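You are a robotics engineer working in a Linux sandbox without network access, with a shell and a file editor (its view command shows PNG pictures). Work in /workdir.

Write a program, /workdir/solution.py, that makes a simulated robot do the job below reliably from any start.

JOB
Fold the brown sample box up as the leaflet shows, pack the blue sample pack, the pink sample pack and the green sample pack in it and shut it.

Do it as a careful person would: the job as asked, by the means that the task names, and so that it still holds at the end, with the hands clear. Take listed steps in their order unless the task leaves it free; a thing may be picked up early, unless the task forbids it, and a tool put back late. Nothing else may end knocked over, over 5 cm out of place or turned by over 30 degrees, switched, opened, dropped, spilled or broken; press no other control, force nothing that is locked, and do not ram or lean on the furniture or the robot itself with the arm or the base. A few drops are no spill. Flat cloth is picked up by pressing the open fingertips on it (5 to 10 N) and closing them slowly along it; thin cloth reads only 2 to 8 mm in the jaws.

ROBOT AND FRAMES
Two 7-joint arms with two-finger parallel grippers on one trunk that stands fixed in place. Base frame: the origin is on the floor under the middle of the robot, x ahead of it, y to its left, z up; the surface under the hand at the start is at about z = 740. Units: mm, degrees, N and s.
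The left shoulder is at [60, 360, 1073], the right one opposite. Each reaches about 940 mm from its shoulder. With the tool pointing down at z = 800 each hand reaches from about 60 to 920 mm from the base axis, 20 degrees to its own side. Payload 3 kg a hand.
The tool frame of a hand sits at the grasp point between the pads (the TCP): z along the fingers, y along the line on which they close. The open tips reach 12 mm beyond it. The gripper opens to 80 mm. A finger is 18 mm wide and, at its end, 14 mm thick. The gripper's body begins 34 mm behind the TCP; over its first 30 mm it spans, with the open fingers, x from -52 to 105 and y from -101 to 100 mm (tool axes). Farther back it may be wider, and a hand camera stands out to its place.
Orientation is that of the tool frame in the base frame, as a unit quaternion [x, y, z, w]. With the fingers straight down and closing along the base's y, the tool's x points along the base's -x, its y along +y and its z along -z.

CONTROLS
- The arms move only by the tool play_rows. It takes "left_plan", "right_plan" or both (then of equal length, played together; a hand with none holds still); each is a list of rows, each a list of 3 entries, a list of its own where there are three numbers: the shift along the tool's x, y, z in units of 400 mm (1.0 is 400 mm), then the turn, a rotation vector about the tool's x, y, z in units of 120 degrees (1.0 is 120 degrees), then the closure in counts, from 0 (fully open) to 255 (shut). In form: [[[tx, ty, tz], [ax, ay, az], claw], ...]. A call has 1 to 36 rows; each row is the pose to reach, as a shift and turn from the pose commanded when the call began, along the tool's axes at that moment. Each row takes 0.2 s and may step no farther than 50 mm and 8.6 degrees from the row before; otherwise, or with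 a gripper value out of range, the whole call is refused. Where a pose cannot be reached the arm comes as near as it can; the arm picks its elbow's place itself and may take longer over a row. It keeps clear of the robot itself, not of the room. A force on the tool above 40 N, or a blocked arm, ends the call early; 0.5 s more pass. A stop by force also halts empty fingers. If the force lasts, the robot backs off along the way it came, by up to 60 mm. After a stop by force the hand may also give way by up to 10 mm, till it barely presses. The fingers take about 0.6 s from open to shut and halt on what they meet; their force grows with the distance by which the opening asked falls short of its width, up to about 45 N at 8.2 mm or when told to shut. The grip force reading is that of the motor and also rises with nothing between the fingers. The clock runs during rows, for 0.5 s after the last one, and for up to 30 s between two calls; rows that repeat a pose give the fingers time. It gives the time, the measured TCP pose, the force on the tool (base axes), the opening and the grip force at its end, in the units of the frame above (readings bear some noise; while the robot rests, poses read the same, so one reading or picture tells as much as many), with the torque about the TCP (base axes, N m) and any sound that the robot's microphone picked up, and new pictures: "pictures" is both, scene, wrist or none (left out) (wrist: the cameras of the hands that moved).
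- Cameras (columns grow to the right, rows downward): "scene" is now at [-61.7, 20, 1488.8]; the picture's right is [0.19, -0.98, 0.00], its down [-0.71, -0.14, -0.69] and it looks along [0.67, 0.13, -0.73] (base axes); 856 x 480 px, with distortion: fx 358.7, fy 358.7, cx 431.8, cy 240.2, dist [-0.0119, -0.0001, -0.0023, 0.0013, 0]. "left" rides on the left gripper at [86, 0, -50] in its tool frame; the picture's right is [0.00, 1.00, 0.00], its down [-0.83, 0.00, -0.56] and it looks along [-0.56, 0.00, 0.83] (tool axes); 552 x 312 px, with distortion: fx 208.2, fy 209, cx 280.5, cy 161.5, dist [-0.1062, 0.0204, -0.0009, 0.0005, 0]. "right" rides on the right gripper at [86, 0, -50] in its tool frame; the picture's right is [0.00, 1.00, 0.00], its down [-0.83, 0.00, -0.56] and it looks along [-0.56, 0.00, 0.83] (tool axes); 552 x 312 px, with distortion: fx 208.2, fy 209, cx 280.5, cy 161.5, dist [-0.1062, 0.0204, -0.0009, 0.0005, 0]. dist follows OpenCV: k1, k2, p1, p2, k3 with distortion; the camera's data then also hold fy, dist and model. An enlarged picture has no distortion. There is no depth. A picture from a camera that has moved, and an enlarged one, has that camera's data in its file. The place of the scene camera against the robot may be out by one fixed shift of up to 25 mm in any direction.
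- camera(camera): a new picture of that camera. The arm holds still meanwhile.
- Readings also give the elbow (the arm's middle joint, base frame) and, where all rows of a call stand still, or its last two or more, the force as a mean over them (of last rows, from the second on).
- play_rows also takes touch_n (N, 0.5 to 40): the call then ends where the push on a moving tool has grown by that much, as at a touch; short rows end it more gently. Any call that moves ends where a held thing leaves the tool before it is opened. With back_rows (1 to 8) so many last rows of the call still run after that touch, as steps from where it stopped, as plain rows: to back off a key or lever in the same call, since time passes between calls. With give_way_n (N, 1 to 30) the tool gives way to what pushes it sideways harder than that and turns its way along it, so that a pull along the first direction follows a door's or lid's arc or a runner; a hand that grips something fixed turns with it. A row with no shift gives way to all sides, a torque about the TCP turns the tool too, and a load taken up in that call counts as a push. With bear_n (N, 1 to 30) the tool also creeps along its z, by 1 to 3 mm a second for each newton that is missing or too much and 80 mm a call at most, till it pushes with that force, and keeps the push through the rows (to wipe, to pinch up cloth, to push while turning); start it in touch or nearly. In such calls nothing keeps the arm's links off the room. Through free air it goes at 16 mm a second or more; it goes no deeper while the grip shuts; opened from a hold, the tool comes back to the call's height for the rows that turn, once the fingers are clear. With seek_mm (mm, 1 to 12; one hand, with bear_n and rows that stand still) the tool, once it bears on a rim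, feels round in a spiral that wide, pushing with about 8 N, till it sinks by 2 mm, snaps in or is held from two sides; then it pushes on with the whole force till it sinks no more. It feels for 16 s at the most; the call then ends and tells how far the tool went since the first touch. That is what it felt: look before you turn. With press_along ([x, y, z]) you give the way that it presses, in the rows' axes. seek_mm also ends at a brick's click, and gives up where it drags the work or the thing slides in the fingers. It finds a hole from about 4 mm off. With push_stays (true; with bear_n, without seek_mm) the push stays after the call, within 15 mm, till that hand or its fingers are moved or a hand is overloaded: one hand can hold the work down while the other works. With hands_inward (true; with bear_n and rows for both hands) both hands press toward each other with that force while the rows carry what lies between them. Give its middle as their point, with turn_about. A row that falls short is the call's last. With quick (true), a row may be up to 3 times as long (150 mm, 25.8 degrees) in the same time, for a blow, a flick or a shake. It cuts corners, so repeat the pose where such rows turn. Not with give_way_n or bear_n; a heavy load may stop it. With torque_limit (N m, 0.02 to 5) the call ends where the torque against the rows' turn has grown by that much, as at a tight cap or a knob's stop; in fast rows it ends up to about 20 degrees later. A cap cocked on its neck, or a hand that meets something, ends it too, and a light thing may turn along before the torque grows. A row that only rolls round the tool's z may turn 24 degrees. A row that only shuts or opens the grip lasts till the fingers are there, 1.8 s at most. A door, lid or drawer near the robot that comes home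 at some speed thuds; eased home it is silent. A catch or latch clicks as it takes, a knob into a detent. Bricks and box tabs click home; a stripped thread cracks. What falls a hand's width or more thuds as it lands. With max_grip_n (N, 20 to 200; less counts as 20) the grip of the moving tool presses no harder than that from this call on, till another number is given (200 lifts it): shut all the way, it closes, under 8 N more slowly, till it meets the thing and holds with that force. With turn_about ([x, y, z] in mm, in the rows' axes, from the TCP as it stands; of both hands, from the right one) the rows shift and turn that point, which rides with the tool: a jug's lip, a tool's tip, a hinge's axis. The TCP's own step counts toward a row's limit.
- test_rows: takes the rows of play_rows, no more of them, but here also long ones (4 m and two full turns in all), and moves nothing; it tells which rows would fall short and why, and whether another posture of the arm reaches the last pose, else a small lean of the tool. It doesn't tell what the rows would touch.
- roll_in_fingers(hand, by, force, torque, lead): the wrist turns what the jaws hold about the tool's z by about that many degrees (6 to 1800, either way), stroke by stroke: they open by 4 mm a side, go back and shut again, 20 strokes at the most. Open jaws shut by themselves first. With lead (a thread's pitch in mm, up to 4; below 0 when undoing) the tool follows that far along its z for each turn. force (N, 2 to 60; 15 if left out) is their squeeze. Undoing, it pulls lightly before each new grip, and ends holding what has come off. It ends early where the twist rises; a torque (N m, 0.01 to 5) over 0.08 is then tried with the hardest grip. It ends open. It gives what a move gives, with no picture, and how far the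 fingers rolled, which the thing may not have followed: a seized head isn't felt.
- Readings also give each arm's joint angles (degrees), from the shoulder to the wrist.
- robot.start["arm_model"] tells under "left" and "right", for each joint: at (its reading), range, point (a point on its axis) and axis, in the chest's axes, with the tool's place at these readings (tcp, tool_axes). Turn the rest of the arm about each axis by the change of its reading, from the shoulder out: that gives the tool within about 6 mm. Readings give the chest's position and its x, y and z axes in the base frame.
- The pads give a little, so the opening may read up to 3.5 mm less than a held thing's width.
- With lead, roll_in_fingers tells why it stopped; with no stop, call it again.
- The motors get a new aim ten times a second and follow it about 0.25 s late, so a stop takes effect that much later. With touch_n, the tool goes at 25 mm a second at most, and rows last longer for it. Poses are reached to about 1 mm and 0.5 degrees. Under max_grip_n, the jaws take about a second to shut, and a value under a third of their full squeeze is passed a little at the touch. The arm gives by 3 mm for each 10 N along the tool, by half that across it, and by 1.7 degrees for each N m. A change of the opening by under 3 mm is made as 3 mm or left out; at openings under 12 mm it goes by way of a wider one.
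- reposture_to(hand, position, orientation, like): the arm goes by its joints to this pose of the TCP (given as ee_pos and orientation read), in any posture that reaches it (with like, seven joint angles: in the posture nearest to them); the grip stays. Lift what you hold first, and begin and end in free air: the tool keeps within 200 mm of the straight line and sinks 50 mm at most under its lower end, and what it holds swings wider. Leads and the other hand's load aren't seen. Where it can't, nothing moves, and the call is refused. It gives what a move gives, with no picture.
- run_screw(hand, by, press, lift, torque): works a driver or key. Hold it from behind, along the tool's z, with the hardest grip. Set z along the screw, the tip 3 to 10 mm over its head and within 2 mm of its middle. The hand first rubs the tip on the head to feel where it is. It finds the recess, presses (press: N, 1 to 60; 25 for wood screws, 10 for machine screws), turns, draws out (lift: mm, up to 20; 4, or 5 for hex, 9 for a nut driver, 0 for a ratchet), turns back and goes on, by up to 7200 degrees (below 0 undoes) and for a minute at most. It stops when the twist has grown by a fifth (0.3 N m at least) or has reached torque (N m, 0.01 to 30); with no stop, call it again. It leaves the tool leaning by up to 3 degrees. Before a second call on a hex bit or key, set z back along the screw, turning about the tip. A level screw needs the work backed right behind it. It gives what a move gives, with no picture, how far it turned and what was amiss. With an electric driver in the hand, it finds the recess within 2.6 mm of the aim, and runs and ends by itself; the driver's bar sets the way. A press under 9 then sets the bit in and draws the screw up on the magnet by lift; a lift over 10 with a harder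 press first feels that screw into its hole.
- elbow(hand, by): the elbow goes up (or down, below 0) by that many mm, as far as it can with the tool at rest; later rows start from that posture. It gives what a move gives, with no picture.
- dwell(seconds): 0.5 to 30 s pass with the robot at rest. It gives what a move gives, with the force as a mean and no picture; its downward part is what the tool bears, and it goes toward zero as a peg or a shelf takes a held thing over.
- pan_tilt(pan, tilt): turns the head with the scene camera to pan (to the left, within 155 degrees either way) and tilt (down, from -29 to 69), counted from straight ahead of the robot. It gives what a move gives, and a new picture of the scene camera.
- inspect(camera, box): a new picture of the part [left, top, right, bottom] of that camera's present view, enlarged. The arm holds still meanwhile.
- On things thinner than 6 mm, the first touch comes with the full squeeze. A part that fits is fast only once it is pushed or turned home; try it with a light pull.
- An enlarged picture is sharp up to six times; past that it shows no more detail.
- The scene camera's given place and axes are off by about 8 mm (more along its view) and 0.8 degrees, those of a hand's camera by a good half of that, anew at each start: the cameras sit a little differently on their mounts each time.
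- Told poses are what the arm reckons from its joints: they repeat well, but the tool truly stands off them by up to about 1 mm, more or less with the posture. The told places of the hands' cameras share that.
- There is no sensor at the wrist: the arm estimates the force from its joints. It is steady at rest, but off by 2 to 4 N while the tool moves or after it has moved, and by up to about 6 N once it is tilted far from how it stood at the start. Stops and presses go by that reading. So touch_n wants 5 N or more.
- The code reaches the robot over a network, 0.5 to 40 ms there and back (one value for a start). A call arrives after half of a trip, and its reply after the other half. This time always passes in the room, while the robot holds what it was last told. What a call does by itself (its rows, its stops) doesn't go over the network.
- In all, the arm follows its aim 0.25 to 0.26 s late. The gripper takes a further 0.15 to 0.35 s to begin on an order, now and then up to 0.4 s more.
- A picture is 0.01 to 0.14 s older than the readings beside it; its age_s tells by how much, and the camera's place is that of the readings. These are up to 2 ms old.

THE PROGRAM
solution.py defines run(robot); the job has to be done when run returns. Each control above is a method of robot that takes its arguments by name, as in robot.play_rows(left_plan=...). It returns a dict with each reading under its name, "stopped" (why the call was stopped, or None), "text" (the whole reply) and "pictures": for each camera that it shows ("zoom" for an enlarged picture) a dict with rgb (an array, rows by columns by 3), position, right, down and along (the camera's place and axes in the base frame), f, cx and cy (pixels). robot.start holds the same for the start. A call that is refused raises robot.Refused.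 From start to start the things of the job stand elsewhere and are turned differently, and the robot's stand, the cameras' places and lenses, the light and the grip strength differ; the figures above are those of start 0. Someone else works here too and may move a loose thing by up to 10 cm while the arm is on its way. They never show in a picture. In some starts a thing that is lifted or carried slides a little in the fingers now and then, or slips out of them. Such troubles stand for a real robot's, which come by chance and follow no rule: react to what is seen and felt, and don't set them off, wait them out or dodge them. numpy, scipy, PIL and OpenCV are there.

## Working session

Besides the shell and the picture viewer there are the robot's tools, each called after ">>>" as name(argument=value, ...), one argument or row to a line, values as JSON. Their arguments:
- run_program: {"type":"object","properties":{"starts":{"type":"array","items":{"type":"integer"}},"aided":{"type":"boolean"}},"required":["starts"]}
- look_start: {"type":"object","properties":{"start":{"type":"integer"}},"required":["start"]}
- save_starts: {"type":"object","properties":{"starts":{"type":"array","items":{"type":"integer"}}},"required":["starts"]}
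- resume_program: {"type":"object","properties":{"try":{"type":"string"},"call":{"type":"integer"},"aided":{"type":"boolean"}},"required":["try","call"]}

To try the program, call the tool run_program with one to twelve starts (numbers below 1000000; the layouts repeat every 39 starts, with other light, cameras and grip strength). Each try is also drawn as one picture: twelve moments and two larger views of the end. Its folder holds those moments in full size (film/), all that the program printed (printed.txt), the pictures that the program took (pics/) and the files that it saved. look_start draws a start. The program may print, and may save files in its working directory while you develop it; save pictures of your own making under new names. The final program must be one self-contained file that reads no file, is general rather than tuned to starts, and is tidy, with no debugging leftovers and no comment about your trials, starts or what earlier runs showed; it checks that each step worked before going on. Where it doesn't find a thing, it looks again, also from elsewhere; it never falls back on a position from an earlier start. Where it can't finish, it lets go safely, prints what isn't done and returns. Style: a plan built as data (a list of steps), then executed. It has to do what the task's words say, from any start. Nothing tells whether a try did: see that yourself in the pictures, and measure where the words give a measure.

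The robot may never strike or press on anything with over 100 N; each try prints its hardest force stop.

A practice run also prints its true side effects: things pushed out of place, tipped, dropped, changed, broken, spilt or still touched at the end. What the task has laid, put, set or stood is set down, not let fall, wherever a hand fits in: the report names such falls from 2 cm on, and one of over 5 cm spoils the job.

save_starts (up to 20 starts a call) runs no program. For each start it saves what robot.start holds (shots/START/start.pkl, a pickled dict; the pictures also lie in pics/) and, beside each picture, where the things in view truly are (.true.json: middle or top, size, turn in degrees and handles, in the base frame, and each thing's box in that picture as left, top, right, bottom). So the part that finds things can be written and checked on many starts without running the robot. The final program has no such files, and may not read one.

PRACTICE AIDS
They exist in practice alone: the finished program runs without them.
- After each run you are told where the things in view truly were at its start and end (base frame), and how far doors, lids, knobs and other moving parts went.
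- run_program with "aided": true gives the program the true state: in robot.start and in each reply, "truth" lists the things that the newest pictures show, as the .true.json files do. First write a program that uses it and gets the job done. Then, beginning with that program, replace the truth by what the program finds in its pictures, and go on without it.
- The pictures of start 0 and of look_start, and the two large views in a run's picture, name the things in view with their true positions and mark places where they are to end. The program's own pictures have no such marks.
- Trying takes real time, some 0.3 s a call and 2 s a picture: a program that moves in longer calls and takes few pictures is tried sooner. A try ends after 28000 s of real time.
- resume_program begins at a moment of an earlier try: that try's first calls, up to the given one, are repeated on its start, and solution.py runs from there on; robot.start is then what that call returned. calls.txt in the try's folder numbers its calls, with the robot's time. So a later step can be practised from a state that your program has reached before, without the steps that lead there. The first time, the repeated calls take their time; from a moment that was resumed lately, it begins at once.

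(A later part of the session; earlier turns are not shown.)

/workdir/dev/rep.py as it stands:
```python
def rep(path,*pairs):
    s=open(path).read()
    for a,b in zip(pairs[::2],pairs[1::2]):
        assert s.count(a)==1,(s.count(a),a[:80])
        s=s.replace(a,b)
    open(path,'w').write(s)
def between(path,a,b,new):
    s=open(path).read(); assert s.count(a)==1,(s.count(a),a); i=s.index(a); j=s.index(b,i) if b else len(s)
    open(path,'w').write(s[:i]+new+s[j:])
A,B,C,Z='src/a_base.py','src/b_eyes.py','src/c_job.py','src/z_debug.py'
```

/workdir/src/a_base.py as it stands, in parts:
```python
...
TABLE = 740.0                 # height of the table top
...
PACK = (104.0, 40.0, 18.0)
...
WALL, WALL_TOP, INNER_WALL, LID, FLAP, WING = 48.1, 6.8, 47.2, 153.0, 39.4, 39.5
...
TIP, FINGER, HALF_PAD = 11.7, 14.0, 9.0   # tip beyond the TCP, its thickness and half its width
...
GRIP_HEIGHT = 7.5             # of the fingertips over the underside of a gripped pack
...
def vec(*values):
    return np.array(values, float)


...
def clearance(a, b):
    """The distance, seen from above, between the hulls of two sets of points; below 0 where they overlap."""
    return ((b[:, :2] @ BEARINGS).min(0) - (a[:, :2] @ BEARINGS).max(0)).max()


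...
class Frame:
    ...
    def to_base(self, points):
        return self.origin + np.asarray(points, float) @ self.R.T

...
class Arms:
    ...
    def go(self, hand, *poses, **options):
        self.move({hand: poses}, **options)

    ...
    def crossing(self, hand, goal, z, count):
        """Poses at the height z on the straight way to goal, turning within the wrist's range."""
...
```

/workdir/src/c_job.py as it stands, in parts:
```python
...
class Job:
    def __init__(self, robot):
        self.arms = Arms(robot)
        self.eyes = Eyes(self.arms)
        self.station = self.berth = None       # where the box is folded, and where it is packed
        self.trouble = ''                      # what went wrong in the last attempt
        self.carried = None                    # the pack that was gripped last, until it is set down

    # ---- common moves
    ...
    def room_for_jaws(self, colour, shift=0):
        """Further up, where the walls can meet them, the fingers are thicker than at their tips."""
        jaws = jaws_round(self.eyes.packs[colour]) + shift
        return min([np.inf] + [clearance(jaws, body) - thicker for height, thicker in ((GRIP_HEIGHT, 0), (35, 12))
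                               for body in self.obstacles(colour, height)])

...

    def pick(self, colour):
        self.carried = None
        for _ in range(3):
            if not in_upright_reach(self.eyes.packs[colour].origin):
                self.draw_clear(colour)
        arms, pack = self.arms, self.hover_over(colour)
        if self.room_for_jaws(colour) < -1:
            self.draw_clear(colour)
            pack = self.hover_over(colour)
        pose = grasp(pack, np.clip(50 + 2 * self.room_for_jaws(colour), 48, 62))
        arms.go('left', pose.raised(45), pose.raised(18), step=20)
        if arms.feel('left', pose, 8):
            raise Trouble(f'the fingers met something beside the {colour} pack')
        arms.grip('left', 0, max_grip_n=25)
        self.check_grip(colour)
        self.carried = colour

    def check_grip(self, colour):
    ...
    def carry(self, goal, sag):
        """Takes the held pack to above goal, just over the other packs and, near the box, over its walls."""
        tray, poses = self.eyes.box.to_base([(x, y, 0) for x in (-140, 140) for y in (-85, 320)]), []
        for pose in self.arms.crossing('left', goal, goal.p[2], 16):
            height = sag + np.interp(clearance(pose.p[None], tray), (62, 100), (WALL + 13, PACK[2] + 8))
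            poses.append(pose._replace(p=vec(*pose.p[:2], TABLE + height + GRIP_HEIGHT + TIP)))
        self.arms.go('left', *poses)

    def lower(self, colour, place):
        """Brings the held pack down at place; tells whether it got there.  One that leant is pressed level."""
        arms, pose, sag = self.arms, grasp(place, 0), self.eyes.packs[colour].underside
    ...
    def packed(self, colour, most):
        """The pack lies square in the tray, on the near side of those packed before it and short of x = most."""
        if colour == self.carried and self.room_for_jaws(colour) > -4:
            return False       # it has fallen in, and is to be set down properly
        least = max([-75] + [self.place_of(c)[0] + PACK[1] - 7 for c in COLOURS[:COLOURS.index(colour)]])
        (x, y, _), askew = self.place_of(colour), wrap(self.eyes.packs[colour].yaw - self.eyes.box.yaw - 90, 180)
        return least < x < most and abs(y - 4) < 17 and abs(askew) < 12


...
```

```bash
cd /workdir && cat > /tmp/p.py <<'EOF'
exec(open('/workdir/dev/rep.py').read())
rep(C,'''        self.carried = None                    # the pack that was gripped last, until it is set down
''','','''        self.carried = colour
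''','','''    def pick(self, colour):
        self.carried = None
''','''    def pick(self, colour):
''','''        self.carried = None
''','','''        if colour == self.carried and self.room_for_jaws(colour) > -4:
            return False       # it has fallen in, and is to be set down properly
''','','''        """Takes the held pack to above goal, just over the other packs and, near the box, over its walls."""
        tray, poses = self.eyes.box.to_base([(x, y, 0) for x in (-140, 140) for y in (-85, 320)]), []
        for pose in self.arms.crossing('left', goal, goal.p[2], 16):
            height = sag + np.interp(clearance(pose.p[None], tray), (62, 100), (WALL + 13, PACK[2] + 8))
            poses.append(pose._replace(p=vec(*pose.p[:2], TABLE + height + GRIP_HEIGHT + TIP)))
        self.arms.go('left', *poses)
''','''        """Takes the held pack to above goal, just over the other packs and, near the box, over its walls."""
        def at(pose, height):
            return pose._replace(p=vec(*pose.p[:2], TABLE + sag + height + GRIP_HEIGHT + TIP))

        tray = self.eyes.box.to_base([(x, y, 0) for x in (-140, 140) for y in (-85, 320)])
        poses = self.arms.crossing('left', goal, goal.p[2], 16)
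        heights = [np.interp(clearance(pose.p[None], tray), (62, 100), (WALL + 10, PACK[2] + 8)) for pose in poses]
        self.arms.go('left', *map(at, poses, heights), at(goal, min(heights[-1], WALL + 1)))
''')
EOF
python3 /tmp/p.py; grep -n "carried" src/*.py; ./mk b_eyes "VERBOSE=('',)"; python3 -c "print([(s,s%39) for s in range(2040,2080)])"
```

```text
[(2040, 12), (2041, 13), (2042, 14), (2043, 15), (2044, 16), (2045, 17), (2046, 18), (2047, 19), (2048, 20), (2049, 21), (2050, 22), (2051, 23), (2052, 24), (2053, 25), (2054, 26), (2055, 27), (2056, 28), (2057, 29), (2058, 30), (2059, 31), (2060, 32), (2061, 33), (2062, 34), (2063, 35), (2064, 36), (2065, 37), (2066, 38), (2067, 0), (2068, 1), (2069, 2), (2070, 3), (2071, 4), (2072, 5), (2073, 6), (2074, 7), (2075, 8), (2076, 9), (2077, 10), (2078, 11), (2079, 12)]
```

>>> run_program(
  starts=[2075,2076,2078,2040,2042,2043,2045,2047,2050,2052,2054,2057],
  aided=true,
)

```text
start 2075: the program ran to its end; ended at 848 s after 459 calls; force stops 1, the hardest at 40 N; side effects: none; picture: runs/109_start2075/film.png
truly, at the start (base frame, mm): brown sample box middle [636.0, -311.0, 741.0], turned -173.0 degrees; blue sample pack middle [631.0, -17.0, 749.0], turned -118.0 degrees; brown sample box inside top [636.0, -312.0, 743.0], turned -173.0 degrees; pink sample pack middle [511.0, 15.0, 749.0], turned -89.0 degrees; green sample pack middle [779.0, 63.0, 749.0], turned 17.0 degrees; brown sample box right side middle [521.0, -325.0, 741.0], turned to 0.0 degrees (shut 90.0, open 0.0); brown sample box right back ear middle [534.0, -429.0, 741.0], turned to 0.0 degrees (shut 90.0, open 0.0); brown sample box back wall middle [649.0, -416.0, 741.0], turned to -0.0 degrees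 (shut 90.0, open 0.0); brown sample box right front ear middle [508.0, -218.0, 741.0], turned to -0.0 degrees (shut 90.0, open 0.0); brown sample box front wall middle [623.0, -206.0, 741.0], turned to -0.0 degrees (shut 90.0, open 0.0); brown sample box right lid wing middle [557.0, -531.0, 741.0], turned to 0.0 degrees (shut 90.0, open 0.0); brown sample box wall top middle [620.0, -179.0, 741.0], turned to -0.0 degrees (shut 90.0, open 0.0); brown sample box lid middle [661.0, -515.0, 741.0], turned to 0.0 degrees (shut 90.0, open 0.0); brown sample box left side middle [751.0, -296.0, 741.0], turned to 0.0 degrees (shut 90.0, open 0.0); brown sample box inner wall middle [616.0, -152.0, 741.0], turned to 0.0 degrees (shut 90.0, open 0.0); brown sample box left back ear middle [764.0, -401.0, 741.0], turned to 0.0 degrees (shut 90.0, open 0.0)
truly, at the end (base frame, mm): brown sample box middle [580.0, -40.0, 741.0], turned 178.0 degrees; blue sample pack middle [629.0, -46.0, 752.0], turned -93.0 degrees; pink sample pack middle [589.0, -44.0, 752.0], turned -93.0 degrees; green sample pack middle [540.0, -41.0, 752.0], turned 88.0 degrees; brown sample box right back ear middle [513.0, -116.0, 766.0], turned to 89.7 degrees (shut 90.0, open 0.0); brown sample box back wall middle [577.0, -122.0, 766.0], turned to 87.6 degrees (shut 90.0, open 0.0); brown sample box left back ear middle [642.0, -120.0, 766.0], turned to 89.7 degrees (shut 90.0, open 0.0)
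truly, parts that move: brown sample box right side turns from 90 (shut) to 0 (open) degrees: 0 at the start, 0 to 136.9 on the way, 89.6 at the end; brown sample box right back ear turns from 90 (shut) to 0 (open) degrees: 0 at the start, -5 to 163.9 on the way, 89.7 at the end; brown sample box back wall turns from 90 (shut) to 0 (open) degrees: -0 at the start, -3 to 90.5 on the way, 87.6 at the end; brown sample box right front ear turns from 90 (shut) to 0 (open) degrees: -0 at the start, -5 to 137 on the way, 89.6 at the end; brown sample box front wall turns from 90 (shut) to 0 (open) degrees: -0 at the start, -0.4 to 90.7 on the way, 89.5 at the end; brown sample box right lid wing turns from 90 (shut) to 0 (open) degrees: 0 at the start, 0 to 157.1 on the way, 90.4 at the end; brown sample box wall top turns from 90 (shut) to 0 (open) degrees: -0 at the start, -0.3 to 87.5 on the way, 82.1 at the end; brown sample box lid turns from 90 (shut) to 0 (open) degrees: 0 at the start, -1 to 94.9 on the way, 94.9 at the end
fold the front ears in: stopped in row 5 (right hand): the force on the tool passed its limit at 40 N (the readings are from after the stop); the commanded pose is now the measured one

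start 2076: the program ran to its end; ended at 768 s after 396 calls; force stops 2, the hardest at 40 N; side effects: none; picture: runs/109_start2076/film.png
truly, at the start (base frame, mm): brown sample box middle [560.0, -22.0, 741.0], turned 169.0 degrees; blue sample pack middle [555.0, 391.0, 749.0], turned -125.0 degrees; brown sample box inside top [560.0, -24.0, 743.0], turned 169.0 degrees; pink sample pack middle [591.0, 249.0, 749.0], turned -105.0 degrees; green sample pack middle [691.0, 360.0, 749.0], turned -7.0 degrees; brown sample box right side middle [447.0, 0.0, 741.0], turned to 0.0 degrees (shut 90.0, open 0.0); brown sample box back wall middle [540.0, -126.0, 741.0], turned to -0.0 degrees (shut 90.0, open 0.0); brown sample box right back ear middle [427.0, -103.0, 741.0], turned to 0.0 degrees (shut 90.0, open 0.0); brown sample box front wall middle [581.0, 82.0, 741.0], turned to -0.0 degrees (shut 90.0, open 0.0); brown sample box right front ear middle [467.0, 106.0, 741.0], turned to -0.0 degrees (shut 90.0, open 0.0); brown sample box left side middle [674.0, -44.0, 741.0], turned to 0.0 degrees (shut 90.0, open 0.0); brown sample box wall top middle [586.0, 109.0, 741.0], turned to -0.0 degrees (shut 90.0, open 0.0); brown sample box left back ear middle [653.0, -148.0, 741.0], turned to 0.0 degrees (shut 90.0, open 0.0); brown sample box inner wall middle [591.0, 135.0, 741.0], turned to 0.0 degrees (shut 90.0, open 0.0); brown sample box left front ear middle [694.0, 61.0, 741.0], turned to -0.0 degrees (shut 90.0, open 0.0); brown sample box lid middle [520.0, -225.0, 741.0], turned to 0.0 degrees (shut 90.0, open 0.0)
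truly, at the end (base frame, mm): brown sample box middle [579.0, -38.0, 741.0], turned 180.0 degrees; blue sample pack middle [628.0, -39.0, 752.0], turned -90.0 degrees; pink sample pack middle [587.0, -39.0, 752.0], turned -90.0 degrees; green sample pack middle [538.0, -37.0, 752.0], turned 90.0 degrees; brown sample box right back ear middle [514.0, -116.0, 766.0], turned to 89.4 degrees (shut 90.0, open 0.0); brown sample box back wall middle [578.0, -120.0, 766.0], turned to 87.7 degrees (shut 90.0, open 0.0)
truly, parts that move: brown sample box right side turns from 90 (shut) to 0 (open) degrees: 0 at the start, 0 to 136.4 on the way, 89.6 at the end; brown sample box back wall turns from 90 (shut) to 0 (open) degrees: -0 at the start, -1.5 to 90.5 on the way, 87.7 at the end; brown sample box right back ear turns from 90 (shut) to 0 (open) degrees: 0 at the start, -3.9 to 162 on the way, 89.4 at the end; brown sample box front wall turns from 90 (shut) to 0 (open) degrees: -0 at the start, -0.5 to 91 on the way, 89.4 at the end; brown sample box right front ear turns from 90 (shut) to 0 (open) degrees: -0 at the start, -4 to 139.1 on the way, 89.6 at the end; brown sample box left side turns from 90 (shut) to 0 (open) degrees: 0 at the start, 0 to 138.1 on the way, 89.6 at the end; brown sample box wall top turns from 90 (shut) to 0 (open) degrees: -0 at the start, -0.3 to 87.4 on the way, 83.9 at the end; brown sample box left back ear turns from 90 (shut) to 0 (open) degrees: 0 at the start, -7.3 to 166.7 on the way, 89.4 at the end
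fold the front ears in: stopped in row 5 (right hand): the force on the tool passed its limit at 40 N (the readings are from after the stop); the commanded pose is now the measured one
fold the back ears in: stopped in row 5 (left hand): the force on the tool passed its limit at 40 N (the readings are from after the stop); the commanded pose is now the measured one

start 2078: the program ran to its end; ended at 724 s after 370 calls; force stops 0; side effects: none; picture: runs/109_start2078/film.png
truly, at the start (base frame, mm): brown sample box middle [646.0, -124.0, 741.0], turned -173.0 degrees; blue sample pack middle [704.0, 147.0, 749.0], turned 156.0 degrees; brown sample box inside top [646.0, -125.0, 743.0], turned -173.0 degrees; pink sample pack middle [503.0, 144.0, 749.0], turned 62.0 degrees; green sample pack middle [617.0, 270.0, 749.0], turned 169.0 degrees; brown sample box back wall middle [659.0, -229.0, 741.0], turned to -0.0 degrees (shut 90.0, open 0.0); brown sample box right back ear middle [544.0, -242.0, 741.0], turned to 0.0 degrees (shut 90.0, open 0.0); brown sample box lid middle [671.0, -329.0, 741.0], turned to 0.0 degrees (shut 90.0, open 0.0); brown sample box right side middle [531.0, -138.0, 741.0], turned to 0.0 degrees (shut 90.0, open 0.0); brown sample box right lid wing middle [566.0, -344.0, 741.0], turned to 0.0 degrees (shut 90.0, open 0.0); brown sample box left back ear middle [773.0, -214.0, 741.0], turned to 0.0 degrees (shut 90.0, open 0.0); brown sample box left lid wing middle [776.0, -319.0, 741.0], turned to 0.0 degrees (shut 90.0, open 0.0); brown sample box left side middle [761.0, -110.0, 741.0], turned to 0.0 degrees (shut 90.0, open 0.0); brown sample box lid flap middle [682.0, -424.0, 741.0], turned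 to 0.0 degrees (shut 90.0, open 0.0); brown sample box front wall middle [633.0, -19.0, 741.0], turned to -0.0 degrees (shut 90.0, open 0.0); brown sample box right front ear middle [518.0, -31.0, 741.0], turned to -0.0 degrees (shut 90.0, open 0.0)
truly, at the end (base frame, mm): brown sample box middle [554.0, -44.0, 741.0], turned 177.0 degrees; blue sample pack middle [604.0, -49.0, 752.0], turned 87.0 degrees; pink sample pack middle [563.0, -47.0, 752.0], turned 87.0 degrees; green sample pack middle [513.0, -44.0, 752.0], turned 87.0 degrees; brown sample box right back ear middle [486.0, -119.0, 766.0], turned to 89.5 degrees (shut 90.0, open 0.0); brown sample box back wall middle [551.0, -126.0, 766.0], turned to 87.5 degrees (shut 90.0, open 0.0); brown sample box left back ear middle [615.0, -125.0, 766.0], turned to 89.5 degrees (shut 90.0, open 0.0)
truly, parts that move: brown sample box back wall turns from 90 (shut) to 0 (open) degrees: -0 at the start, -0.4 to 90.5 on the way, 87.5 at the end; brown sample box right back ear turns from 90 (shut) to 0 (open) degrees: 0 at the start, -4.8 to 163 on the way, 89.5 at the end; brown sample box lid turns from 90 (shut) to 0 (open) degrees: 0 at the start, -1.1 to 94.5 on the way, 94.5 at the end; brown sample box right side turns from 90 (shut) to 0 (open) degrees: 0 at the start, 0 to 136.8 on the way, 89.5 at the end; brown sample box right lid wing turns from 90 (shut) to 0 (open) degrees: 0 at the start, 0 to 154.4 on the way, 88.9 at the end; brown sample box left back ear turns from 90 (shut) to 0 (open) degrees: 0 at the start, -7.6 to 164.4 on the way, 89.5 at the end; brown sample box left lid wing turns from 90 (shut) to 0 (open) degrees: 0 at the start, 0 to 158.6 on the way, 91.2 at the end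; brown sample box left side turns from 90 (shut) to 0 (open) degrees: 0 at the start, 0 to 138.2 on the way, 89.5 at the end

start 2040: the program ran to its end; ended at 842 s after 452 calls; force stops 1, the hardest at 40 N; side effects: none; picture: runs/109_start2040/film.png
truly, at the start (base frame, mm): brown sample box middle [650.0, -188.0, 741.0], turned -160.0 degrees; blue sample pack middle [573.0, 111.0, 749.0], turned 28.0 degrees; brown sample box inside top [651.0, -190.0, 743.0], turned -160.0 degrees; pink sample pack middle [867.0, 14.0, 749.0], turned -115.0 degrees; green sample pack middle [760.0, 50.0, 749.0], turned -77.0 degrees; brown sample box right side middle [541.0, -228.0, 741.0], turned to 0.0 degrees (shut 90.0, open 0.0); brown sample box right back ear middle [578.0, -327.0, 741.0], turned to 0.0 degrees (shut 90.0, open 0.0); brown sample box right front ear middle [504.0, -127.0, 741.0], turned to -0.0 degrees (shut 90.0, open 0.0); brown sample box inner wall middle [594.0, -38.0, 741.0], turned to 0.0 degrees (shut 90.0, open 0.0); brown sample box back wall middle [687.0, -287.0, 741.0], turned to -0.0 degrees (shut 90.0, open 0.0); brown sample box front wall middle [613.0, -89.0, 741.0], turned to -0.0 degrees (shut 90.0, open 0.0); brown sample box right lid wing middle [624.0, -421.0, 741.0], turned to 0.0 degrees (shut 90.0, open 0.0); brown sample box wall top middle [604.0, -63.0, 741.0], turned to -0.0 degrees (shut 90.0, open 0.0); brown sample box left front ear middle [721.0, -47.0, 741.0], turned to -0.0 degrees (shut 90.0, open 0.0); brown sample box lid middle [722.0, -381.0, 741.0], turned to 0.0 degrees (shut 90.0, open 0.0); brown sample box left side middle [758.0, -148.0, 741.0], turned to 0.0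 degrees (shut 90.0, open 0.0)
truly, at the end (base frame, mm): brown sample box middle [604.0, -37.0, 741.0], turned 179.0 degrees; blue sample pack middle [654.0, -42.0, 752.0], turned 90.0 degrees; pink sample pack middle [613.0, -45.0, 752.0], turned -90.0 degrees; green sample pack middle [564.0, -40.0, 752.0], turned -91.0 degrees; brown sample box right back ear middle [538.0, -115.0, 766.0], turned to 89.6 degrees (shut 90.0, open 0.0); brown sample box back wall middle [603.0, -120.0, 766.0], turned to 87.6 degrees (shut 90.0, open 0.0)
truly, parts that move: brown sample box right side turns from 90 (shut) to 0 (open) degrees: 0 at the start, 0 to 137.4 on the way, 89.6 at the end; brown sample box right back ear turns from 90 (shut) to 0 (open) degrees: 0 at the start, -6 to 165.1 on the way, 89.6 at the end; brown sample box right front ear turns from 90 (shut) to 0 (open) degrees: -0 at the start, -6.1 to 137.3 on the way, 89.6 at the end; brown sample box inner wall turns from 90 (shut) to 0 (open) degrees: 0 at the start, -0.4 to 112.3 on the way, 99.8 at the end; brown sample box back wall turns from 90 (shut) to 0 (open) degrees: -0 at the start, -5.1 to 90.5 on the way, 87.6 at the end; brown sample box front wall turns from 90 (shut) to 0 (open) degrees: -0 at the start, -0.9 to 90.6 on the way, 89.5 at the end; brown sample box right lid wing turns from 90 (shut) to 0 (open) degrees: 0 at the start, 0 to 155.3 on the way, 89.2 at the end; brown sample box wall top turns from 90 (shut) to 0 (open) degrees: -0 at the start, -0.7 to 87.5 on the way, 79.2 at the end
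fold the front ears in: stopped in row 5 (right hand): the force on the tool passed its limit at 40 N (the readings are from after the stop); the commanded pose is now the measured one

start 2042: the program ran to its end; ended at 842 s after 455 calls; force stops 1, the hardest at 40 N; side effects: none; picture: runs/109_start2042/film.png
truly, at the start (base frame, mm): brown sample box middle [647.0, -249.0, 741.0], turned -150.0 degrees; blue sample pack middle [610.0, 35.0, 749.0], turned -66.0 degrees; brown sample box inside top [647.0, -250.0, 743.0], turned -150.0 degrees; pink sample pack middle [507.0, 4.0, 749.0], turned -113.0 degrees; green sample pack middle [763.0, 69.0, 749.0], turned -140.0 degrees; brown sample box right side middle [547.0, -307.0, 741.0], turned to 0.0 degrees (shut 90.0, open 0.0); brown sample box right back ear middle [600.0, -398.0, 741.0], turned to 0.0 degrees (shut 90.0, open 0.0); brown sample box inner wall middle [566.0, -111.0, 741.0], turned to 0.0 degrees (shut 90.0, open 0.0); brown sample box back wall middle [700.0, -340.0, 741.0], turned to -0.0 degrees (shut 90.0, open 0.0); brown sample box right front ear middle [493.0, -214.0, 741.0], turned to -0.0 degrees (shut 90.0, open 0.0); brown sample box front wall middle [593.0, -157.0, 741.0], turned to -0.0 degrees (shut 90.0, open 0.0); brown sample box wall top middle [579.0, -134.0, 741.0], turned to -0.0 degrees (shut 90.0, open 0.0); brown sample box right lid wing middle [661.0, -483.0, 741.0], turned to 0.0 degrees (shut 90.0, open 0.0); brown sample box left front ear middle [692.0, -98.0, 741.0], turned to -0.0 degrees (shut 90.0, open 0.0); brown sample box left side middle [746.0, -190.0, 741.0], turned to 0.0 degrees (shut 90.0, open 0.0); brown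 sample box lid middle [751.0, -427.0, 741.0], turned to 0.0 degrees (shut 90.0, open 0.0)
truly, at the end (base frame, mm): brown sample box middle [582.0, -38.0, 741.0], turned 178.0 degrees; blue sample pack middle [633.0, -40.0, 752.0], turned -93.0 degrees; pink sample pack middle [593.0, -39.0, 752.0], turned -93.0 degrees; green sample pack middle [543.0, -35.0, 752.0], turned -94.0 degrees; brown sample box right back ear middle [514.0, -113.0, 766.0], turned to 89.6 degrees (shut 90.0, open 0.0); brown sample box back wall middle [578.0, -120.0, 766.0], turned to 87.6 degrees (shut 90.0, open 0.0); brown sample box left back ear middle [643.0, -119.0, 766.0], turned to 89.6 degrees (shut 90.0, open 0.0)
truly, parts that move: brown sample box right side turns from 90 (shut) to 0 (open) degrees: 0 at the start, 0 to 137.1 on the way, 89.6 at the end; brown sample box right back ear turns from 90 (shut) to 0 (open) degrees: 0 at the start, -5.3 to 161.9 on the way, 89.6 at the end; brown sample box inner wall turns from 90 (shut) to 0 (open) degrees: 0 at the start, -0.2 to 108.3 on the way, 95.9 at the end; brown sample box back wall turns from 90 (shut) to 0 (open) degrees: -0 at the start, -0.7 to 90.6 on the way, 87.6 at the end; brown sample box right front ear turns from 90 (shut) to 0 (open) degrees: -0 at the start, -5.3 to 136.4 on the way, 89.6 at the end; brown sample box front wall turns from 90 (shut) to 0 (open) degrees: -0 at the start, -0.9 to 90.7 on the way, 89.4 at the end; brown sample box wall top turns from 90 (shut) to 0 (open) degrees: -0 at the start, -0.5 to 87.1 on the way, 83.2 at the end; brown sample box right lid wing turns from 90 (shut) to 0 (open) degrees: 0 at the start, 0 to 157.6 on the way, 91 at the end
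clear the packs off the work place: stopped in row 5 (left hand): the held thing left the tool; the commanded pose is now the measured one
clear the packs off the work place: stopped in row 10 (left hand): the held thing left the tool; the commanded pose is now the measured one
fold the near side up: stopped in row 3 (left hand): the force on the tool passed its limit at 40 N (the readings are from after the stop); the commanded pose is now the measured one

start 2043: the program ran to its end; ended at 798 s after 418 calls; force stops 1, the hardest at 40 N; side effects: none; picture: runs/109_start2043/film.png
truly, at the start (base frame, mm): brown sample box middle [516.0, -193.0, 741.0], turned 171.0 degrees; blue sample pack middle [345.0, 145.0, 749.0], turned 38.0 degrees; brown sample box inside top [516.0, -194.0, 743.0], turned 171.0 degrees; pink sample pack middle [436.0, 33.0, 749.0], turned -13.0 degrees; green sample pack middle [485.0, 132.0, 749.0], turned 93.0 degrees; brown sample box back wall middle [500.0, -297.0, 741.0], turned to -0.0 degrees (shut 90.0, open 0.0); brown sample box right back ear middle [386.0, -278.0, 741.0], turned to 0.0 degrees (shut 90.0, open 0.0); brown sample box lid middle [484.0, -396.0, 741.0], turned to 0.0 degrees (shut 90.0, open 0.0); brown sample box right lid wing middle [379.0, -383.0, 741.0], turned to 0.0 degrees (shut 90.0, open 0.0); brown sample box right side middle [402.0, -174.0, 741.0], turned to 0.0 degrees (shut 90.0, open 0.0); brown sample box left back ear middle [614.0, -315.0, 741.0], turned to 0.0 degrees (shut 90.0, open 0.0); brown sample box inner wall middle [542.0, -35.0, 741.0], turned to 0.0 degrees (shut 90.0, open 0.0); brown sample box left lid wing middle [587.0, -416.0, 741.0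], turned to 0.0 degrees (shut 90.0, open 0.0); brown sample box lid flap middle [468.0, -491.0, 741.0], turned to 0.0 degrees (shut 90.0, open 0.0); brown sample box wall top middle [538.0, -61.0, 741.0], turned to -0.0 degrees (shut 90.0, open 0.0); brown sample box left side middle [631.0, -211.0, 741.0], turned to 0.0 degrees (shut 90.0, open 0.0)
truly, at the end (base frame, mm): brown sample box middle [432.0, -43.0, 741.0], turned 178.0 degrees; blue sample pack middle [482.0, -54.0, 752.0], turned 88.0 degrees; pink sample pack middle [441.0, -54.0, 752.0], turned -92.0 degrees; green sample pack middle [390.0, -51.0, 752.0], turned 88.0 degrees; brown sample box left back ear middle [495.0, -123.0, 766.0], turned to 89.6 degrees (shut 90.0, open 0.0); brown sample box back wall middle [430.0, -124.0, 766.0], turned to 90.1 degrees (shut 90.0, open 0.0); brown sample box right back ear middle [365.0, -119.0, 766.0], turned to 89.6 degrees (shut 90.0, open 0.0)
truly, parts that move: brown sample box back wall turns from 90 (shut) to 0 (open) degrees: -0 at the start, -0.4 to 90.5 on the way, 90.1 at the end; brown sample box right back ear turns from 90 (shut) to 0 (open) degrees: 0 at the start, -5 to 166.8 on the way, 89.6 at the end; brown sample box lid turns from 90 (shut) to 0 (open) degrees: 0 at the start, -1.1 to 92.4 on the way, 92.4 at the end; brown sample box right lid wing turns from 90 (shut) to 0 (open) degrees: 0 at the start, 0 to 157.2 on the way, 90.7 at the end; brown sample box right side turns from 90 (shut) to 0 (open) degrees: 0 at the start, 0 to 136.9 on the way, 89.4 at the end; brown sample box left back ear turns from 90 (shut) to 0 (open) degrees: 0 at the start, -6.7 to 163.1 on the way, 89.6 at the end; brown sample box inner wall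 turns from 90 (shut) to 0 (open) degrees: 0 at the start, 0 to 113.2 on the way, 97.3 at the end; brown sample box left lid wing turns from 90 (shut) to 0 (open) degrees: 0 at the start, 0 to 160.3 on the way, 92.7 at the end
fold the near side up: stopped in row 2 (right hand): the force on the tool passed its limit at 40 N (the readings are from after the stop); the commanded pose is now the measured one

start 2045: the program ran to its end; ended at 794 s after 421 calls; force stops 2, the hardest at 40 N; side effects: none; picture: runs/109_start2045/film.png
truly, at the start (base frame, mm): brown sample box middle [671.0, -124.0, 741.0], turned 168.0 degrees; blue sample pack middle [536.0, 157.0, 749.0], turned -141.0 degrees; brown sample box inside top [670.0, -126.0, 743.0], turned 168.0 degrees; pink sample pack middle [648.0, 268.0, 749.0], turned -115.0 degrees; green sample pack middle [759.0, 233.0, 749.0], turned 142.0 degrees; brown sample box back wall middle [648.0, -228.0, 741.0], turned to -0.0 degrees (shut 90.0, open 0.0); brown sample box right back ear middle [535.0, -202.0, 741.0], turned to 0.0 degrees (shut 90.0, open 0.0); brown sample box lid middle [626.0, -326.0, 741.0], turned to 0.0 degrees (shut 90.0, open 0.0); brown sample box right lid wing middle [523.0, -306.0, 741.0], turned to 0.0 degrees (shut 90.0, open 0.0); brown sample box right side middle [558.0, -100.0, 741.0], turned to 0.0 degrees (shut 90.0, open 0.0); brown sample box left back ear middle [761.0, -252.0, 741.0], turned to 0.0 degrees (shut 90.0, open 0.0); brown sample box left lid wing middle [729.0, -352.0, 741.0], turned to 0.0 degrees (shut 90.0, open 0.0); brown sample box left side middle [784.0, -149.0, 741.0], turned to 0.0 degrees (shut 90.0, open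 0.0); brown sample box lid flap middle [606.0, -420.0, 741.0], turned to 0.0 degrees (shut 90.0, open 0.0); brown sample box front wall middle [693.0, -21.0, 741.0], turned to -0.0 degrees (shut 90.0, open 0.0); brown sample box right front ear middle [581.0, 5.0, 741.0], turned to -0.0 degrees (shut 90.0, open 0.0)
truly, at the end (base frame, mm): brown sample box middle [570.0, -36.0, 741.0], turned 180.0 degrees; blue sample pack middle [620.0, -35.0, 752.0], turned -89.0 degrees; pink sample pack middle [579.0, -38.0, 752.0], turned -89.0 degrees; green sample pack middle [531.0, -35.0, 752.0], turned 89.0 degrees; brown sample box right back ear middle [505.0, -115.0, 766.0], turned to 89.6 degrees (shut 90.0, open 0.0); brown sample box back wall middle [570.0, -119.0, 766.0], turned to 87.6 degrees (shut 90.0, open 0.0); brown sample box left back ear middle [634.0, -115.0, 766.0], turned to 89.6 degrees (shut 90.0, open 0.0)
truly, parts that move: brown sample box back wall turns from 90 (shut) to 0 (open) degrees: -0 at the start, -1.3 to 90.5 on the way, 87.6 at the end; brown sample box right back ear turns from 90 (shut) to 0 (open) degrees: 0 at the start, -4.1 to 162.2 on the way, 89.6 at the end; brown sample box lid turns from 90 (shut) to 0 (open) degrees: 0 at the start, -1 to 94.9 on the way, 94.9 at the end; brown sample box right lid wing turns from 90 (shut) to 0 (open) degrees: 0 at the start, 0 to 156.9 on the way, 90.3 at the end; brown sample box right side turns from 90 (shut) to 0 (open) degrees: 0 at the start, 0 to 136.5 on the way, 89.6 at the end; brown sample box left back ear turns from 90 (shut) to 0 (open) degrees: 0 at the start, -5.5 to 168.4 on the way, 89.6 at the end; brown sample box left lid wing turns from 90 (shut) to 0 (open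) degrees: 0 at the start, 0 to 160.1 on the way, 92.1 at the end; brown sample box left side turns from 90 (shut) to 0 (open) degrees: 0 at the start, 0 to 137.2 on the way, 89.6 at the end
fold the near side up: stopped in row 2 (right hand): the force on the tool passed its limit at 40 N (the readings are from after the stop); the commanded pose is now the measured one
fold the near side up: stopped in row 3 (right hand): the force on the tool passed its limit at 40 N (the readings are from after the stop); the commanded pose is now the measured one

start 2047: the program ran to its end; ended at 738 s after 377 calls; force stops 0; side effects: none; picture: runs/109_start2047/film.png
truly, at the start (base frame, mm): brown sample box middle [643.0, -33.0, 741.0], turned 156.0 degrees; blue sample pack middle [485.0, 199.0, 749.0], turned -94.0 degrees; brown sample box inside top [642.0, -34.0, 743.0], turned 156.0 degrees; pink sample pack middle [698.0, 290.0, 749.0], turned 44.0 degrees; green sample pack middle [598.0, 258.0, 749.0], turned 84.0 degrees; brown sample box left lid wing middle [656.0, -267.0, 741.0], turned to 0.0 degrees (shut 90.0, open 0.0); brown sample box lid middle [561.0, -222.0, 741.0], turned to 0.0 degrees (shut 90.0, open 0.0); brown sample box left back ear middle [707.0, -175.0, 741.0], turned to 0.0 degrees (shut 90.0, open 0.0); brown sample box back wall middle [601.0, -130.0, 741.0], turned to -0.0 degrees (shut 90.0, open 0.0); brown sample box lid flap middle [522.0, -310.0, 741.0], turned to 0.0 degrees (shut 90.0, open 0.0); brown sample box right lid wing middle [463.0, -182.0, 741.0], turned to 0.0 degrees (shut 90.0, open 0.0); brown sample box left side middle [749.0, -79.0, 741.0], turned to 0.0 degrees (shut 90.0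, open 0.0); brown sample box right back ear middle [495.0, -83.0, 741.0], turned to 0.0 degrees (shut 90.0, open 0.0); brown sample box right front ear middle [580.0, 112.0, 741.0], turned to -0.0 degrees (shut 90.0, open 0.0); brown sample box right side middle [537.0, 14.0, 741.0], turned to 0.0 degrees (shut 90.0, open 0.0); leaflet middle [967.0, -125.0, 873.0], turned -83.0 degrees
truly, at the end (base frame, mm): brown sample box middle [580.0, -40.0, 741.0], turned 179.0 degrees; blue sample pack middle [631.0, -43.0, 752.0], turned -91.0 degrees; pink sample pack middle [590.0, -41.0, 752.0], turned 89.0 degrees; green sample pack middle [542.0, -39.0, 752.0], turned 88.0 degrees; brown sample box right back ear middle [514.0, -117.0, 766.0], turned to 89.6 degrees (shut 90.0, open 0.0); brown sample box back wall middle [579.0, -123.0, 766.0], turned to 87.6 degrees (shut 90.0, open 0.0); brown sample box left back ear middle [643.0, -120.0, 766.0], turned to 89.6 degrees (shut 90.0, open 0.0)
truly, parts that move: brown sample box left lid wing turns from 90 (shut) to 0 (open) degrees: 0 at the start, 0 to 158.8 on the way, 91.5 at the end; brown sample box lid turns from 90 (shut) to 0 (open) degrees: 0 at the start, -1.1 to 94.9 on the way, 94.9 at the end; brown sample box left back ear turns from 90 (shut) to 0 (open) degrees: 0 at the start, -6.4 to 167.9 on the way, 89.6 at the end; brown sample box back wall turns from 90 (shut) to 0 (open) degrees: -0 at the start, -0.5 to 90.5 on the way, 87.6 at the end; brown sample box lid flap turns from 90 (shut) to 0 (open) degrees: 0 at the start, 0 to 101.9 on the way, 84.8 at the end; brown sample box right lid wing turns from 90 (shut) to 0 (open) degrees: 0 at the start, 0 to 157.6 on the way, 91 at the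 end; brown sample box left side turns from 90 (shut) to 0 (open) degrees: 0 at the start, 0 to 137.6 on the way, 89.7 at the end; brown sample box right back ear turns from 90 (shut) to 0 (open) degrees: 0 at the start, -4.5 to 161.9 on the way, 89.6 at the end

start 2050: the program ran to its end; ended at 805 s after 435 calls; force stops 0; side effects: none; picture: runs/109_start2050/film.png
truly, at the start (base frame, mm): brown sample box middle [670.0, -311.0, 741.0], turned -173.0 degrees; blue sample pack middle [515.0, 137.0, 749.0], turned 160.0 degrees; brown sample box inside top [670.0, -312.0, 743.0], turned -173.0 degrees; pink sample pack middle [513.0, 7.0, 749.0], turned 173.0 degrees; green sample pack middle [762.0, 104.0, 749.0], turned 57.0 degrees; brown sample box right front ear middle [541.0, -219.0, 741.0], turned to -0.0 degrees (shut 90.0, open 0.0); brown sample box right side middle [555.0, -326.0, 741.0], turned to 0.0 degrees (shut 90.0, open 0.0); brown sample box right back ear middle [569.0, -430.0, 741.0], turned to 0.0 degrees (shut 90.0, open 0.0); brown sample box front wall middle [656.0, -206.0, 741.0], turned to -0.0 degrees (shut 90.0, open 0.0); brown sample box wall top middle [653.0, -179.0, 741.0], turned to -0.0 degrees (shut 90.0, open 0.0); brown sample box inner wall middle [649.0, -152.0, 741.0], turned to 0.0 degrees (shut 90.0, open 0.0); brown sample box back wall middle [683.0, -416.0, 741.0], turned to -0.0 degrees (shut 90.0, open 0.0); brown sample box right lid wing middle [592.0, -532.0, 741.0], turned to 0.0 degrees (shut 90.0, open 0.0); brown sample box left front ear middle [771.0, -189.0, 741.0], turned to -0.0 degrees (shut 90.0, open 0.0); brown sample box left side middle [784.0, -296.0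, 741.0], turned to 0.0 degrees (shut 90.0, open 0.0)
truly, at the end (base frame, mm): brown sample box middle [564.0, -41.0, 741.0], turned 179.0 degrees; blue sample pack middle [614.0, -44.0, 752.0], turned 90.0 degrees; pink sample pack middle [574.0, -47.0, 752.0], turned -90.0 degrees; green sample pack middle [524.0, -44.0, 752.0], turned 88.0 degrees; brown sample box right back ear middle [499.0, -119.0, 766.0], turned to 89.7 degrees (shut 90.0, open 0.0); brown sample box back wall middle [563.0, -124.0, 766.0], turned to 87.6 degrees (shut 90.0, open 0.0); brown sample box left back ear middle [628.0, -121.0, 766.0], turned to 89.7 degrees (shut 90.0, open 0.0)
truly, parts that move: brown sample box right front ear turns from 90 (shut) to 0 (open) degrees: -0 at the start, -5.2 to 147.5 on the way, 89.6 at the end; brown sample box right side turns from 90 (shut) to 0 (open) degrees: 0 at the start, 0 to 137 on the way, 89.6 at the end; brown sample box right back ear turns from 90 (shut) to 0 (open) degrees: 0 at the start, -5.2 to 163.1 on the way, 89.7 at the end; brown sample box front wall turns from 90 (shut) to 0 (open) degrees: -0 at the start, -0.9 to 90.9 on the way, 89.5 at the end; brown sample box wall top turns from 90 (shut) to 0 (open) degrees: -0 at the start, -0.2 to 87.6 on the way, 82.2 at the end; brown sample box inner wall turns from 90 (shut) to 0 (open) degrees: 0 at the start, 0 to 115.2 on the way, 96.9 at the end; brown sample box back wall turns from 90 (shut) to 0 (open) degrees: -0 at the start, -4 to 90.5 on the way, 87.6 at the end; brown sample box right lid wing turns from 90 (shut) to 0 (open) degrees: 0 at the start, 0 to 157.4 on the way, 90.4 at the end

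start 2052: the program ran to its end; ended at 751 s after 394 calls; force stops 0; side effects: none; picture: runs/109_start2052/film.png
truly, at the start (base frame, mm): brown sample box middle [545.0, -80.0, 741.0], turned -167.0 degrees; blue sample pack middle [500.0, 193.0, 749.0], turned 56.0 degrees; brown sample box inside top [546.0, -81.0, 743.0], turned -167.0 degrees; pink sample pack middle [588.0, 220.0, 749.0], turned -90.0 degrees; green sample pack middle [683.0, 252.0, 749.0], turned -89.0 degrees; brown sample box right side middle [433.0, -106.0, 741.0], turned to 0.0 degrees (shut 90.0, open 0.0); brown sample box back wall middle [570.0, -183.0, 741.0], turned to -0.0 degrees (shut 90.0, open 0.0); brown sample box right back ear middle [457.0, -209.0, 741.0], turned to 0.0 degrees (shut 90.0, open 0.0); brown sample box front wall middle [521.0, 23.0, 741.0], turned to -0.0 degrees (shut 90.0, open 0.0); brown sample box right front ear middle [408.0, -2.0, 741.0], turned to -0.0 degrees (shut 90.0, open 0.0); brown sample box left side middle [658.0, -53.0, 741.0], turned to 0.0 degrees (shut 90.0, open 0.0); brown sample box wall top middle [515.0, 50.0, 741.0], turned to -0.0 degrees (shut 90.0, open 0.0); brown sample box lid middle [593.0, -280.0, 741.0], turned to 0.0 degrees (shut 90.0, open 0.0); brown sample box right lid wing middle [491.0, -308.0, 741.0], turned to 0.0 degrees (shut 90.0, open 0.0); brown sample box left back ear middle [682.0, -155.0, 741.0], turned to 0.0 degrees (shut 90.0, open 0.0); brown sample box inner wall middle [509.0, 76.0, 741.0], turned to 0.0 degrees (shut 90.0, open 0.0)
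truly, at the end (base frame, mm): brown sample box middle [581.0, -36.0, 741.0], turned 179.0 degrees; blue sample pack middle [631.0, -36.0, 752.0], turned 88.0 degrees; pink sample pack middle [590.0, -37.0, 752.0], turned -92.0 degrees; green sample pack middle [541.0, -35.0, 752.0], turned -92.0 degrees; brown sample box right back ear middle [515.0, -114.0, 766.0], turned to 89.4 degrees (shut 90.0, open 0.0); brown sample box back wall middle [579.0, -119.0, 766.0], turned to 87.8 degrees (shut 90.0, open 0.0)
truly, parts that move: brown sample box right side turns from 90 (shut) to 0 (open) degrees: 0 at the start, 0 to 138.5 on the way, 89.5 at the end; brown sample box back wall turns from 90 (shut) to 0 (open) degrees: -0 at the start, -1 to 90.5 on the way, 87.8 at the end; brown sample box right back ear turns from 90 (shut) to 0 (open) degrees: 0 at the start, -8.3 to 162 on the way, 89.4 at the end; brown sample box front wall turns from 90 (shut) to 0 (open) degrees: -0 at the start, -0.2 to 90.8 on the way, 89.5 at the end; brown sample box right front ear turns from 90 (shut) to 0 (open) degrees: -0 at the start, -8.3 to 136.9 on the way, 89.6 at the end; brown sample box left side turns from 90 (shut) to 0 (open) degrees: 0 at the start, 0 to 136.8 on the way, 89.5 at the end; brown sample box wall top turns from 90 (shut) to 0 (open) degrees: -0 at the start, -0.3 to 87.6 on the way, 83.5 at the end; brown sample box lid turns from 90 (shut) to 0 (open) degrees: 0 at the start, -1.1 to 94.1 on the way, 94.1 at the end

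start 2054: the program ran to its end; ended at 768 s after 404 calls; force stops 0; side effects: none; picture: runs/109_start2054/film.png
truly, at the start (base frame, mm): brown sample box middle [556.0, -213.0, 741.0], turned 153.0 degrees; blue sample pack middle [427.0, 166.0, 749.0], turned -25.0 degrees; brown sample box inside top [555.0, -215.0, 743.0], turned 153.0 degrees; pink sample pack middle [605.0, 169.0, 749.0], turned -42.0 degrees; green sample pack middle [406.0, -5.0, 749.0], turned -129.0 degrees; brown sample box back wall middle [508.0, -307.0, 741.0], turned to -0.0 degrees (shut 90.0, open 0.0); brown sample box lid middle [462.0, -396.0, 741.0], turned to 0.0 degrees (shut 90.0, open 0.0); brown sample box left back ear middle [611.0, -359.0, 741.0], turned to 0.0 degrees (shut 90.0, open 0.0); brown sample box left lid wing middle [554.0, -448.0, 741.0], turned to 0.0 degrees (shut 90.0, open 0.0); brown sample box right back ear middle [405.0, -254.0, 741.0], turned to 0.0 degrees (shut 90.0, open 0.0); brown sample box left side middle [659.0, -266.0, 741.0], turned to 0.0 degrees (shut 90.0, open 0.0); brown sample box right lid wing middle [367.0, -351.0, 741.0], turned to 0.0 degrees (shut 90.0, open 0.0); brown sample box lid flap middle [418.0, -482.0, 741.0], turned to 0.0 degrees (shut 90.0, open 0.0); brown sample box right side middle [453.0, -160.0, 741.0], turned to 0.0 degrees (shut 90.0, open 0.0); brown sample box front wall middle [605.0, -119.0, 741.0], turned to -0.0 degrees (shut 90.0, open 0.0); brown sample box left front ear middle [708.0, -170.0, 741.0], turned to -0.0 degrees (shut 90.0, open 0.0)
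truly, at the end (base frame, mm): brown sample box middle [505.0, -41.0, 741.0], turned 177.0 degrees; blue sample pack middle [554.0, -48.0, 752.0], turned -94.0 degrees; pink sample pack middle [514.0, -51.0, 752.0], turned -94.0 degrees; green sample pack middle [465.0, -42.0, 752.0], turned -94.0 degrees; brown sample box back wall middle [501.0, -123.0, 766.0], turned to 87.7 degrees (shut 90.0, open 0.0); brown sample box right back ear middle [437.0, -116.0, 766.0], turned to 89.4 degrees (shut 90.0, open 0.0); brown sample box left back ear middle [566.0, -123.0, 766.0], turned to 89.4 degrees (shut 90.0, open 0.0)
truly, parts that move: brown sample box back wall turns from 90 (shut) to 0 (open) degrees: -0 at the start, -0.6 to 90.5 on the way, 87.7 at the end; brown sample box lid turns from 90 (shut) to 0 (open) degrees: 0 at the start, -1.1 to 94.8 on the way, 94.8 at the end; brown sample box left back ear turns from 90 (shut) to 0 (open) degrees: 0 at the start, -8.5 to 167.2 on the way, 89.4 at the end; brown sample box left lid wing turns from 90 (shut) to 0 (open) degrees: 0 at the start, 0 to 159.2 on the way, 91.8 at the end; brown sample box right back ear turns from 90 (shut) to 0 (open) degrees: 0 at the start, -5.6 to 163.8 on the way, 89.4 at the end; brown sample box left side turns from 90 (shut) to 0 (open) degrees: 0 at the start, 0 to 138.6 on the way, 89.6 at the end; brown sample box right lid wing turns from 90 (shut) to 0 (open) degrees: 0 at the start, 0 to 157 on the way, 90.7 at the end; brown sample box lid flap turns from 90 (shut) to 0 (open) degrees: 0 at the start, 0 to 103.6 on the way, 85 at the end

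start 2057: the program ran to its end; ended at 777 s after 409 calls; force stops 0; side effects: none; picture: runs/109_start2057/film.png
truly, at the start (base frame, mm): brown sample box middle [576.0, -105.0, 741.0], turned 151.0 degrees; blue sample pack middle [503.0, 134.0, 749.0], turned 153.0 degrees; brown sample box inside top [575.0, -106.0, 743.0], turned 151.0 degrees; pink sample pack middle [634.0, 224.0, 749.0], turned 104.0 degrees; green sample pack middle [633.0, 111.0, 749.0], turned 153.0 degrees; brown sample box back wall middle [524.0, -197.0, 741.0], turned to -0.0 degrees (shut 90.0, open 0.0); brown sample box left back ear middle [625.0, -253.0, 741.0], turned to 0.0 degrees (shut 90.0, open 0.0); brown sample box left side middle [677.0, -161.0, 741.0], turned to 0.0 degrees (shut 90.0, open 0.0); brown sample box lid middle [475.0, -284.0, 741.0], turned to 0.0 degrees (shut 90.0, open 0.0); brown sample box left lid wing middle [566.0, -339.0, 741.0], turned to 0.0 degrees (shut 90.0, open 0.0); brown sample box right back ear middle [424.0, -140.0, 741.0], turned to 0.0 degrees (shut 90.0, open 0.0); brown sample box right side middle [475.0, -48.0, 741.0], turned to 0.0 degrees (shut 90.0, open 0.0); brown sample box right lid wing middle [382.0, -236.0, 741.0], turned to 0.0 degrees (shut 90.0, open 0.0); brown sample box front wall middle [628.0, -12.0, 741.0], turned to -0.0 degrees (shut 90.0, open 0.0); brown sample box left front ear middle [729.0, -67.0, 741.0], turned to -0.0 degrees (shut 90.0, open 0.0); brown sample box lid flap middle [428.0, -368.0, 741.0], turned to 0.0 degrees (shut 90.0, open 0.0)
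truly, at the end (base frame, mm): brown sample box middle [563.0, -38.0, 741.0], turned 180.0 degrees; blue sample pack middle [613.0, -37.0, 752.0], turned 89.0 degrees; brown sample box inside top [563.0, -39.0, 743.0], turned 180.0 degrees; pink sample pack middle [572.0, -38.0, 752.0], turned 89.0 degrees; green sample pack middle [524.0, -35.0, 752.0], turned 90.0 degrees; brown sample box right back ear middle [498.0, -116.0, 766.0], turned to 89.5 degrees (shut 90.0, open 0.0); brown sample box back wall middle [563.0, -120.0, 766.0], turned to 88.4 degrees (shut 90.0, open 0.0); brown sample box left back ear middle [627.0, -117.0, 766.0], turned to 89.5 degrees (shut 90.0, open 0.0)
truly, parts that move: brown sample box back wall turns from 90 (shut) to 0 (open) degrees: -0 at the start, -0.3 to 90.5 on the way, 88.4 at the end; brown sample box left back ear turns from 90 (shut) to 0 (open) degrees: 0 at the start, -6.2 to 166.5 on the way, 89.5 at the end; brown sample box left side turns from 90 (shut) to 0 (open) degrees: 0 at the start, 0 to 137.5 on the way, 89.6 at the end; brown sample box lid turns from 90 (shut) to 0 (open) degrees: 0 at the start, -1.2 to 94.1 on the way, 94.1 at the end; brown sample box left lid wing turns from 90 (shut) to 0 (open) degrees: 0 at the start, 0 to 159.8 on the way, 91.9 at the end; brown sample box right back ear turns from 90 (shut) to 0 (open) degrees: 0 at the start, -5.6 to 162.5 on the way, 89.5 at the end; brown sample box right side turns from 90 (shut) to 0 (open) degrees: 0 at the start, 0 to 137.2 on the way, 89.6 at the end; brown sample box right lid wing turns from 90 (shut) to 0 (open) degrees: 0 at the start, 0 to 156.1 on the way, 89.8 at the end
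```

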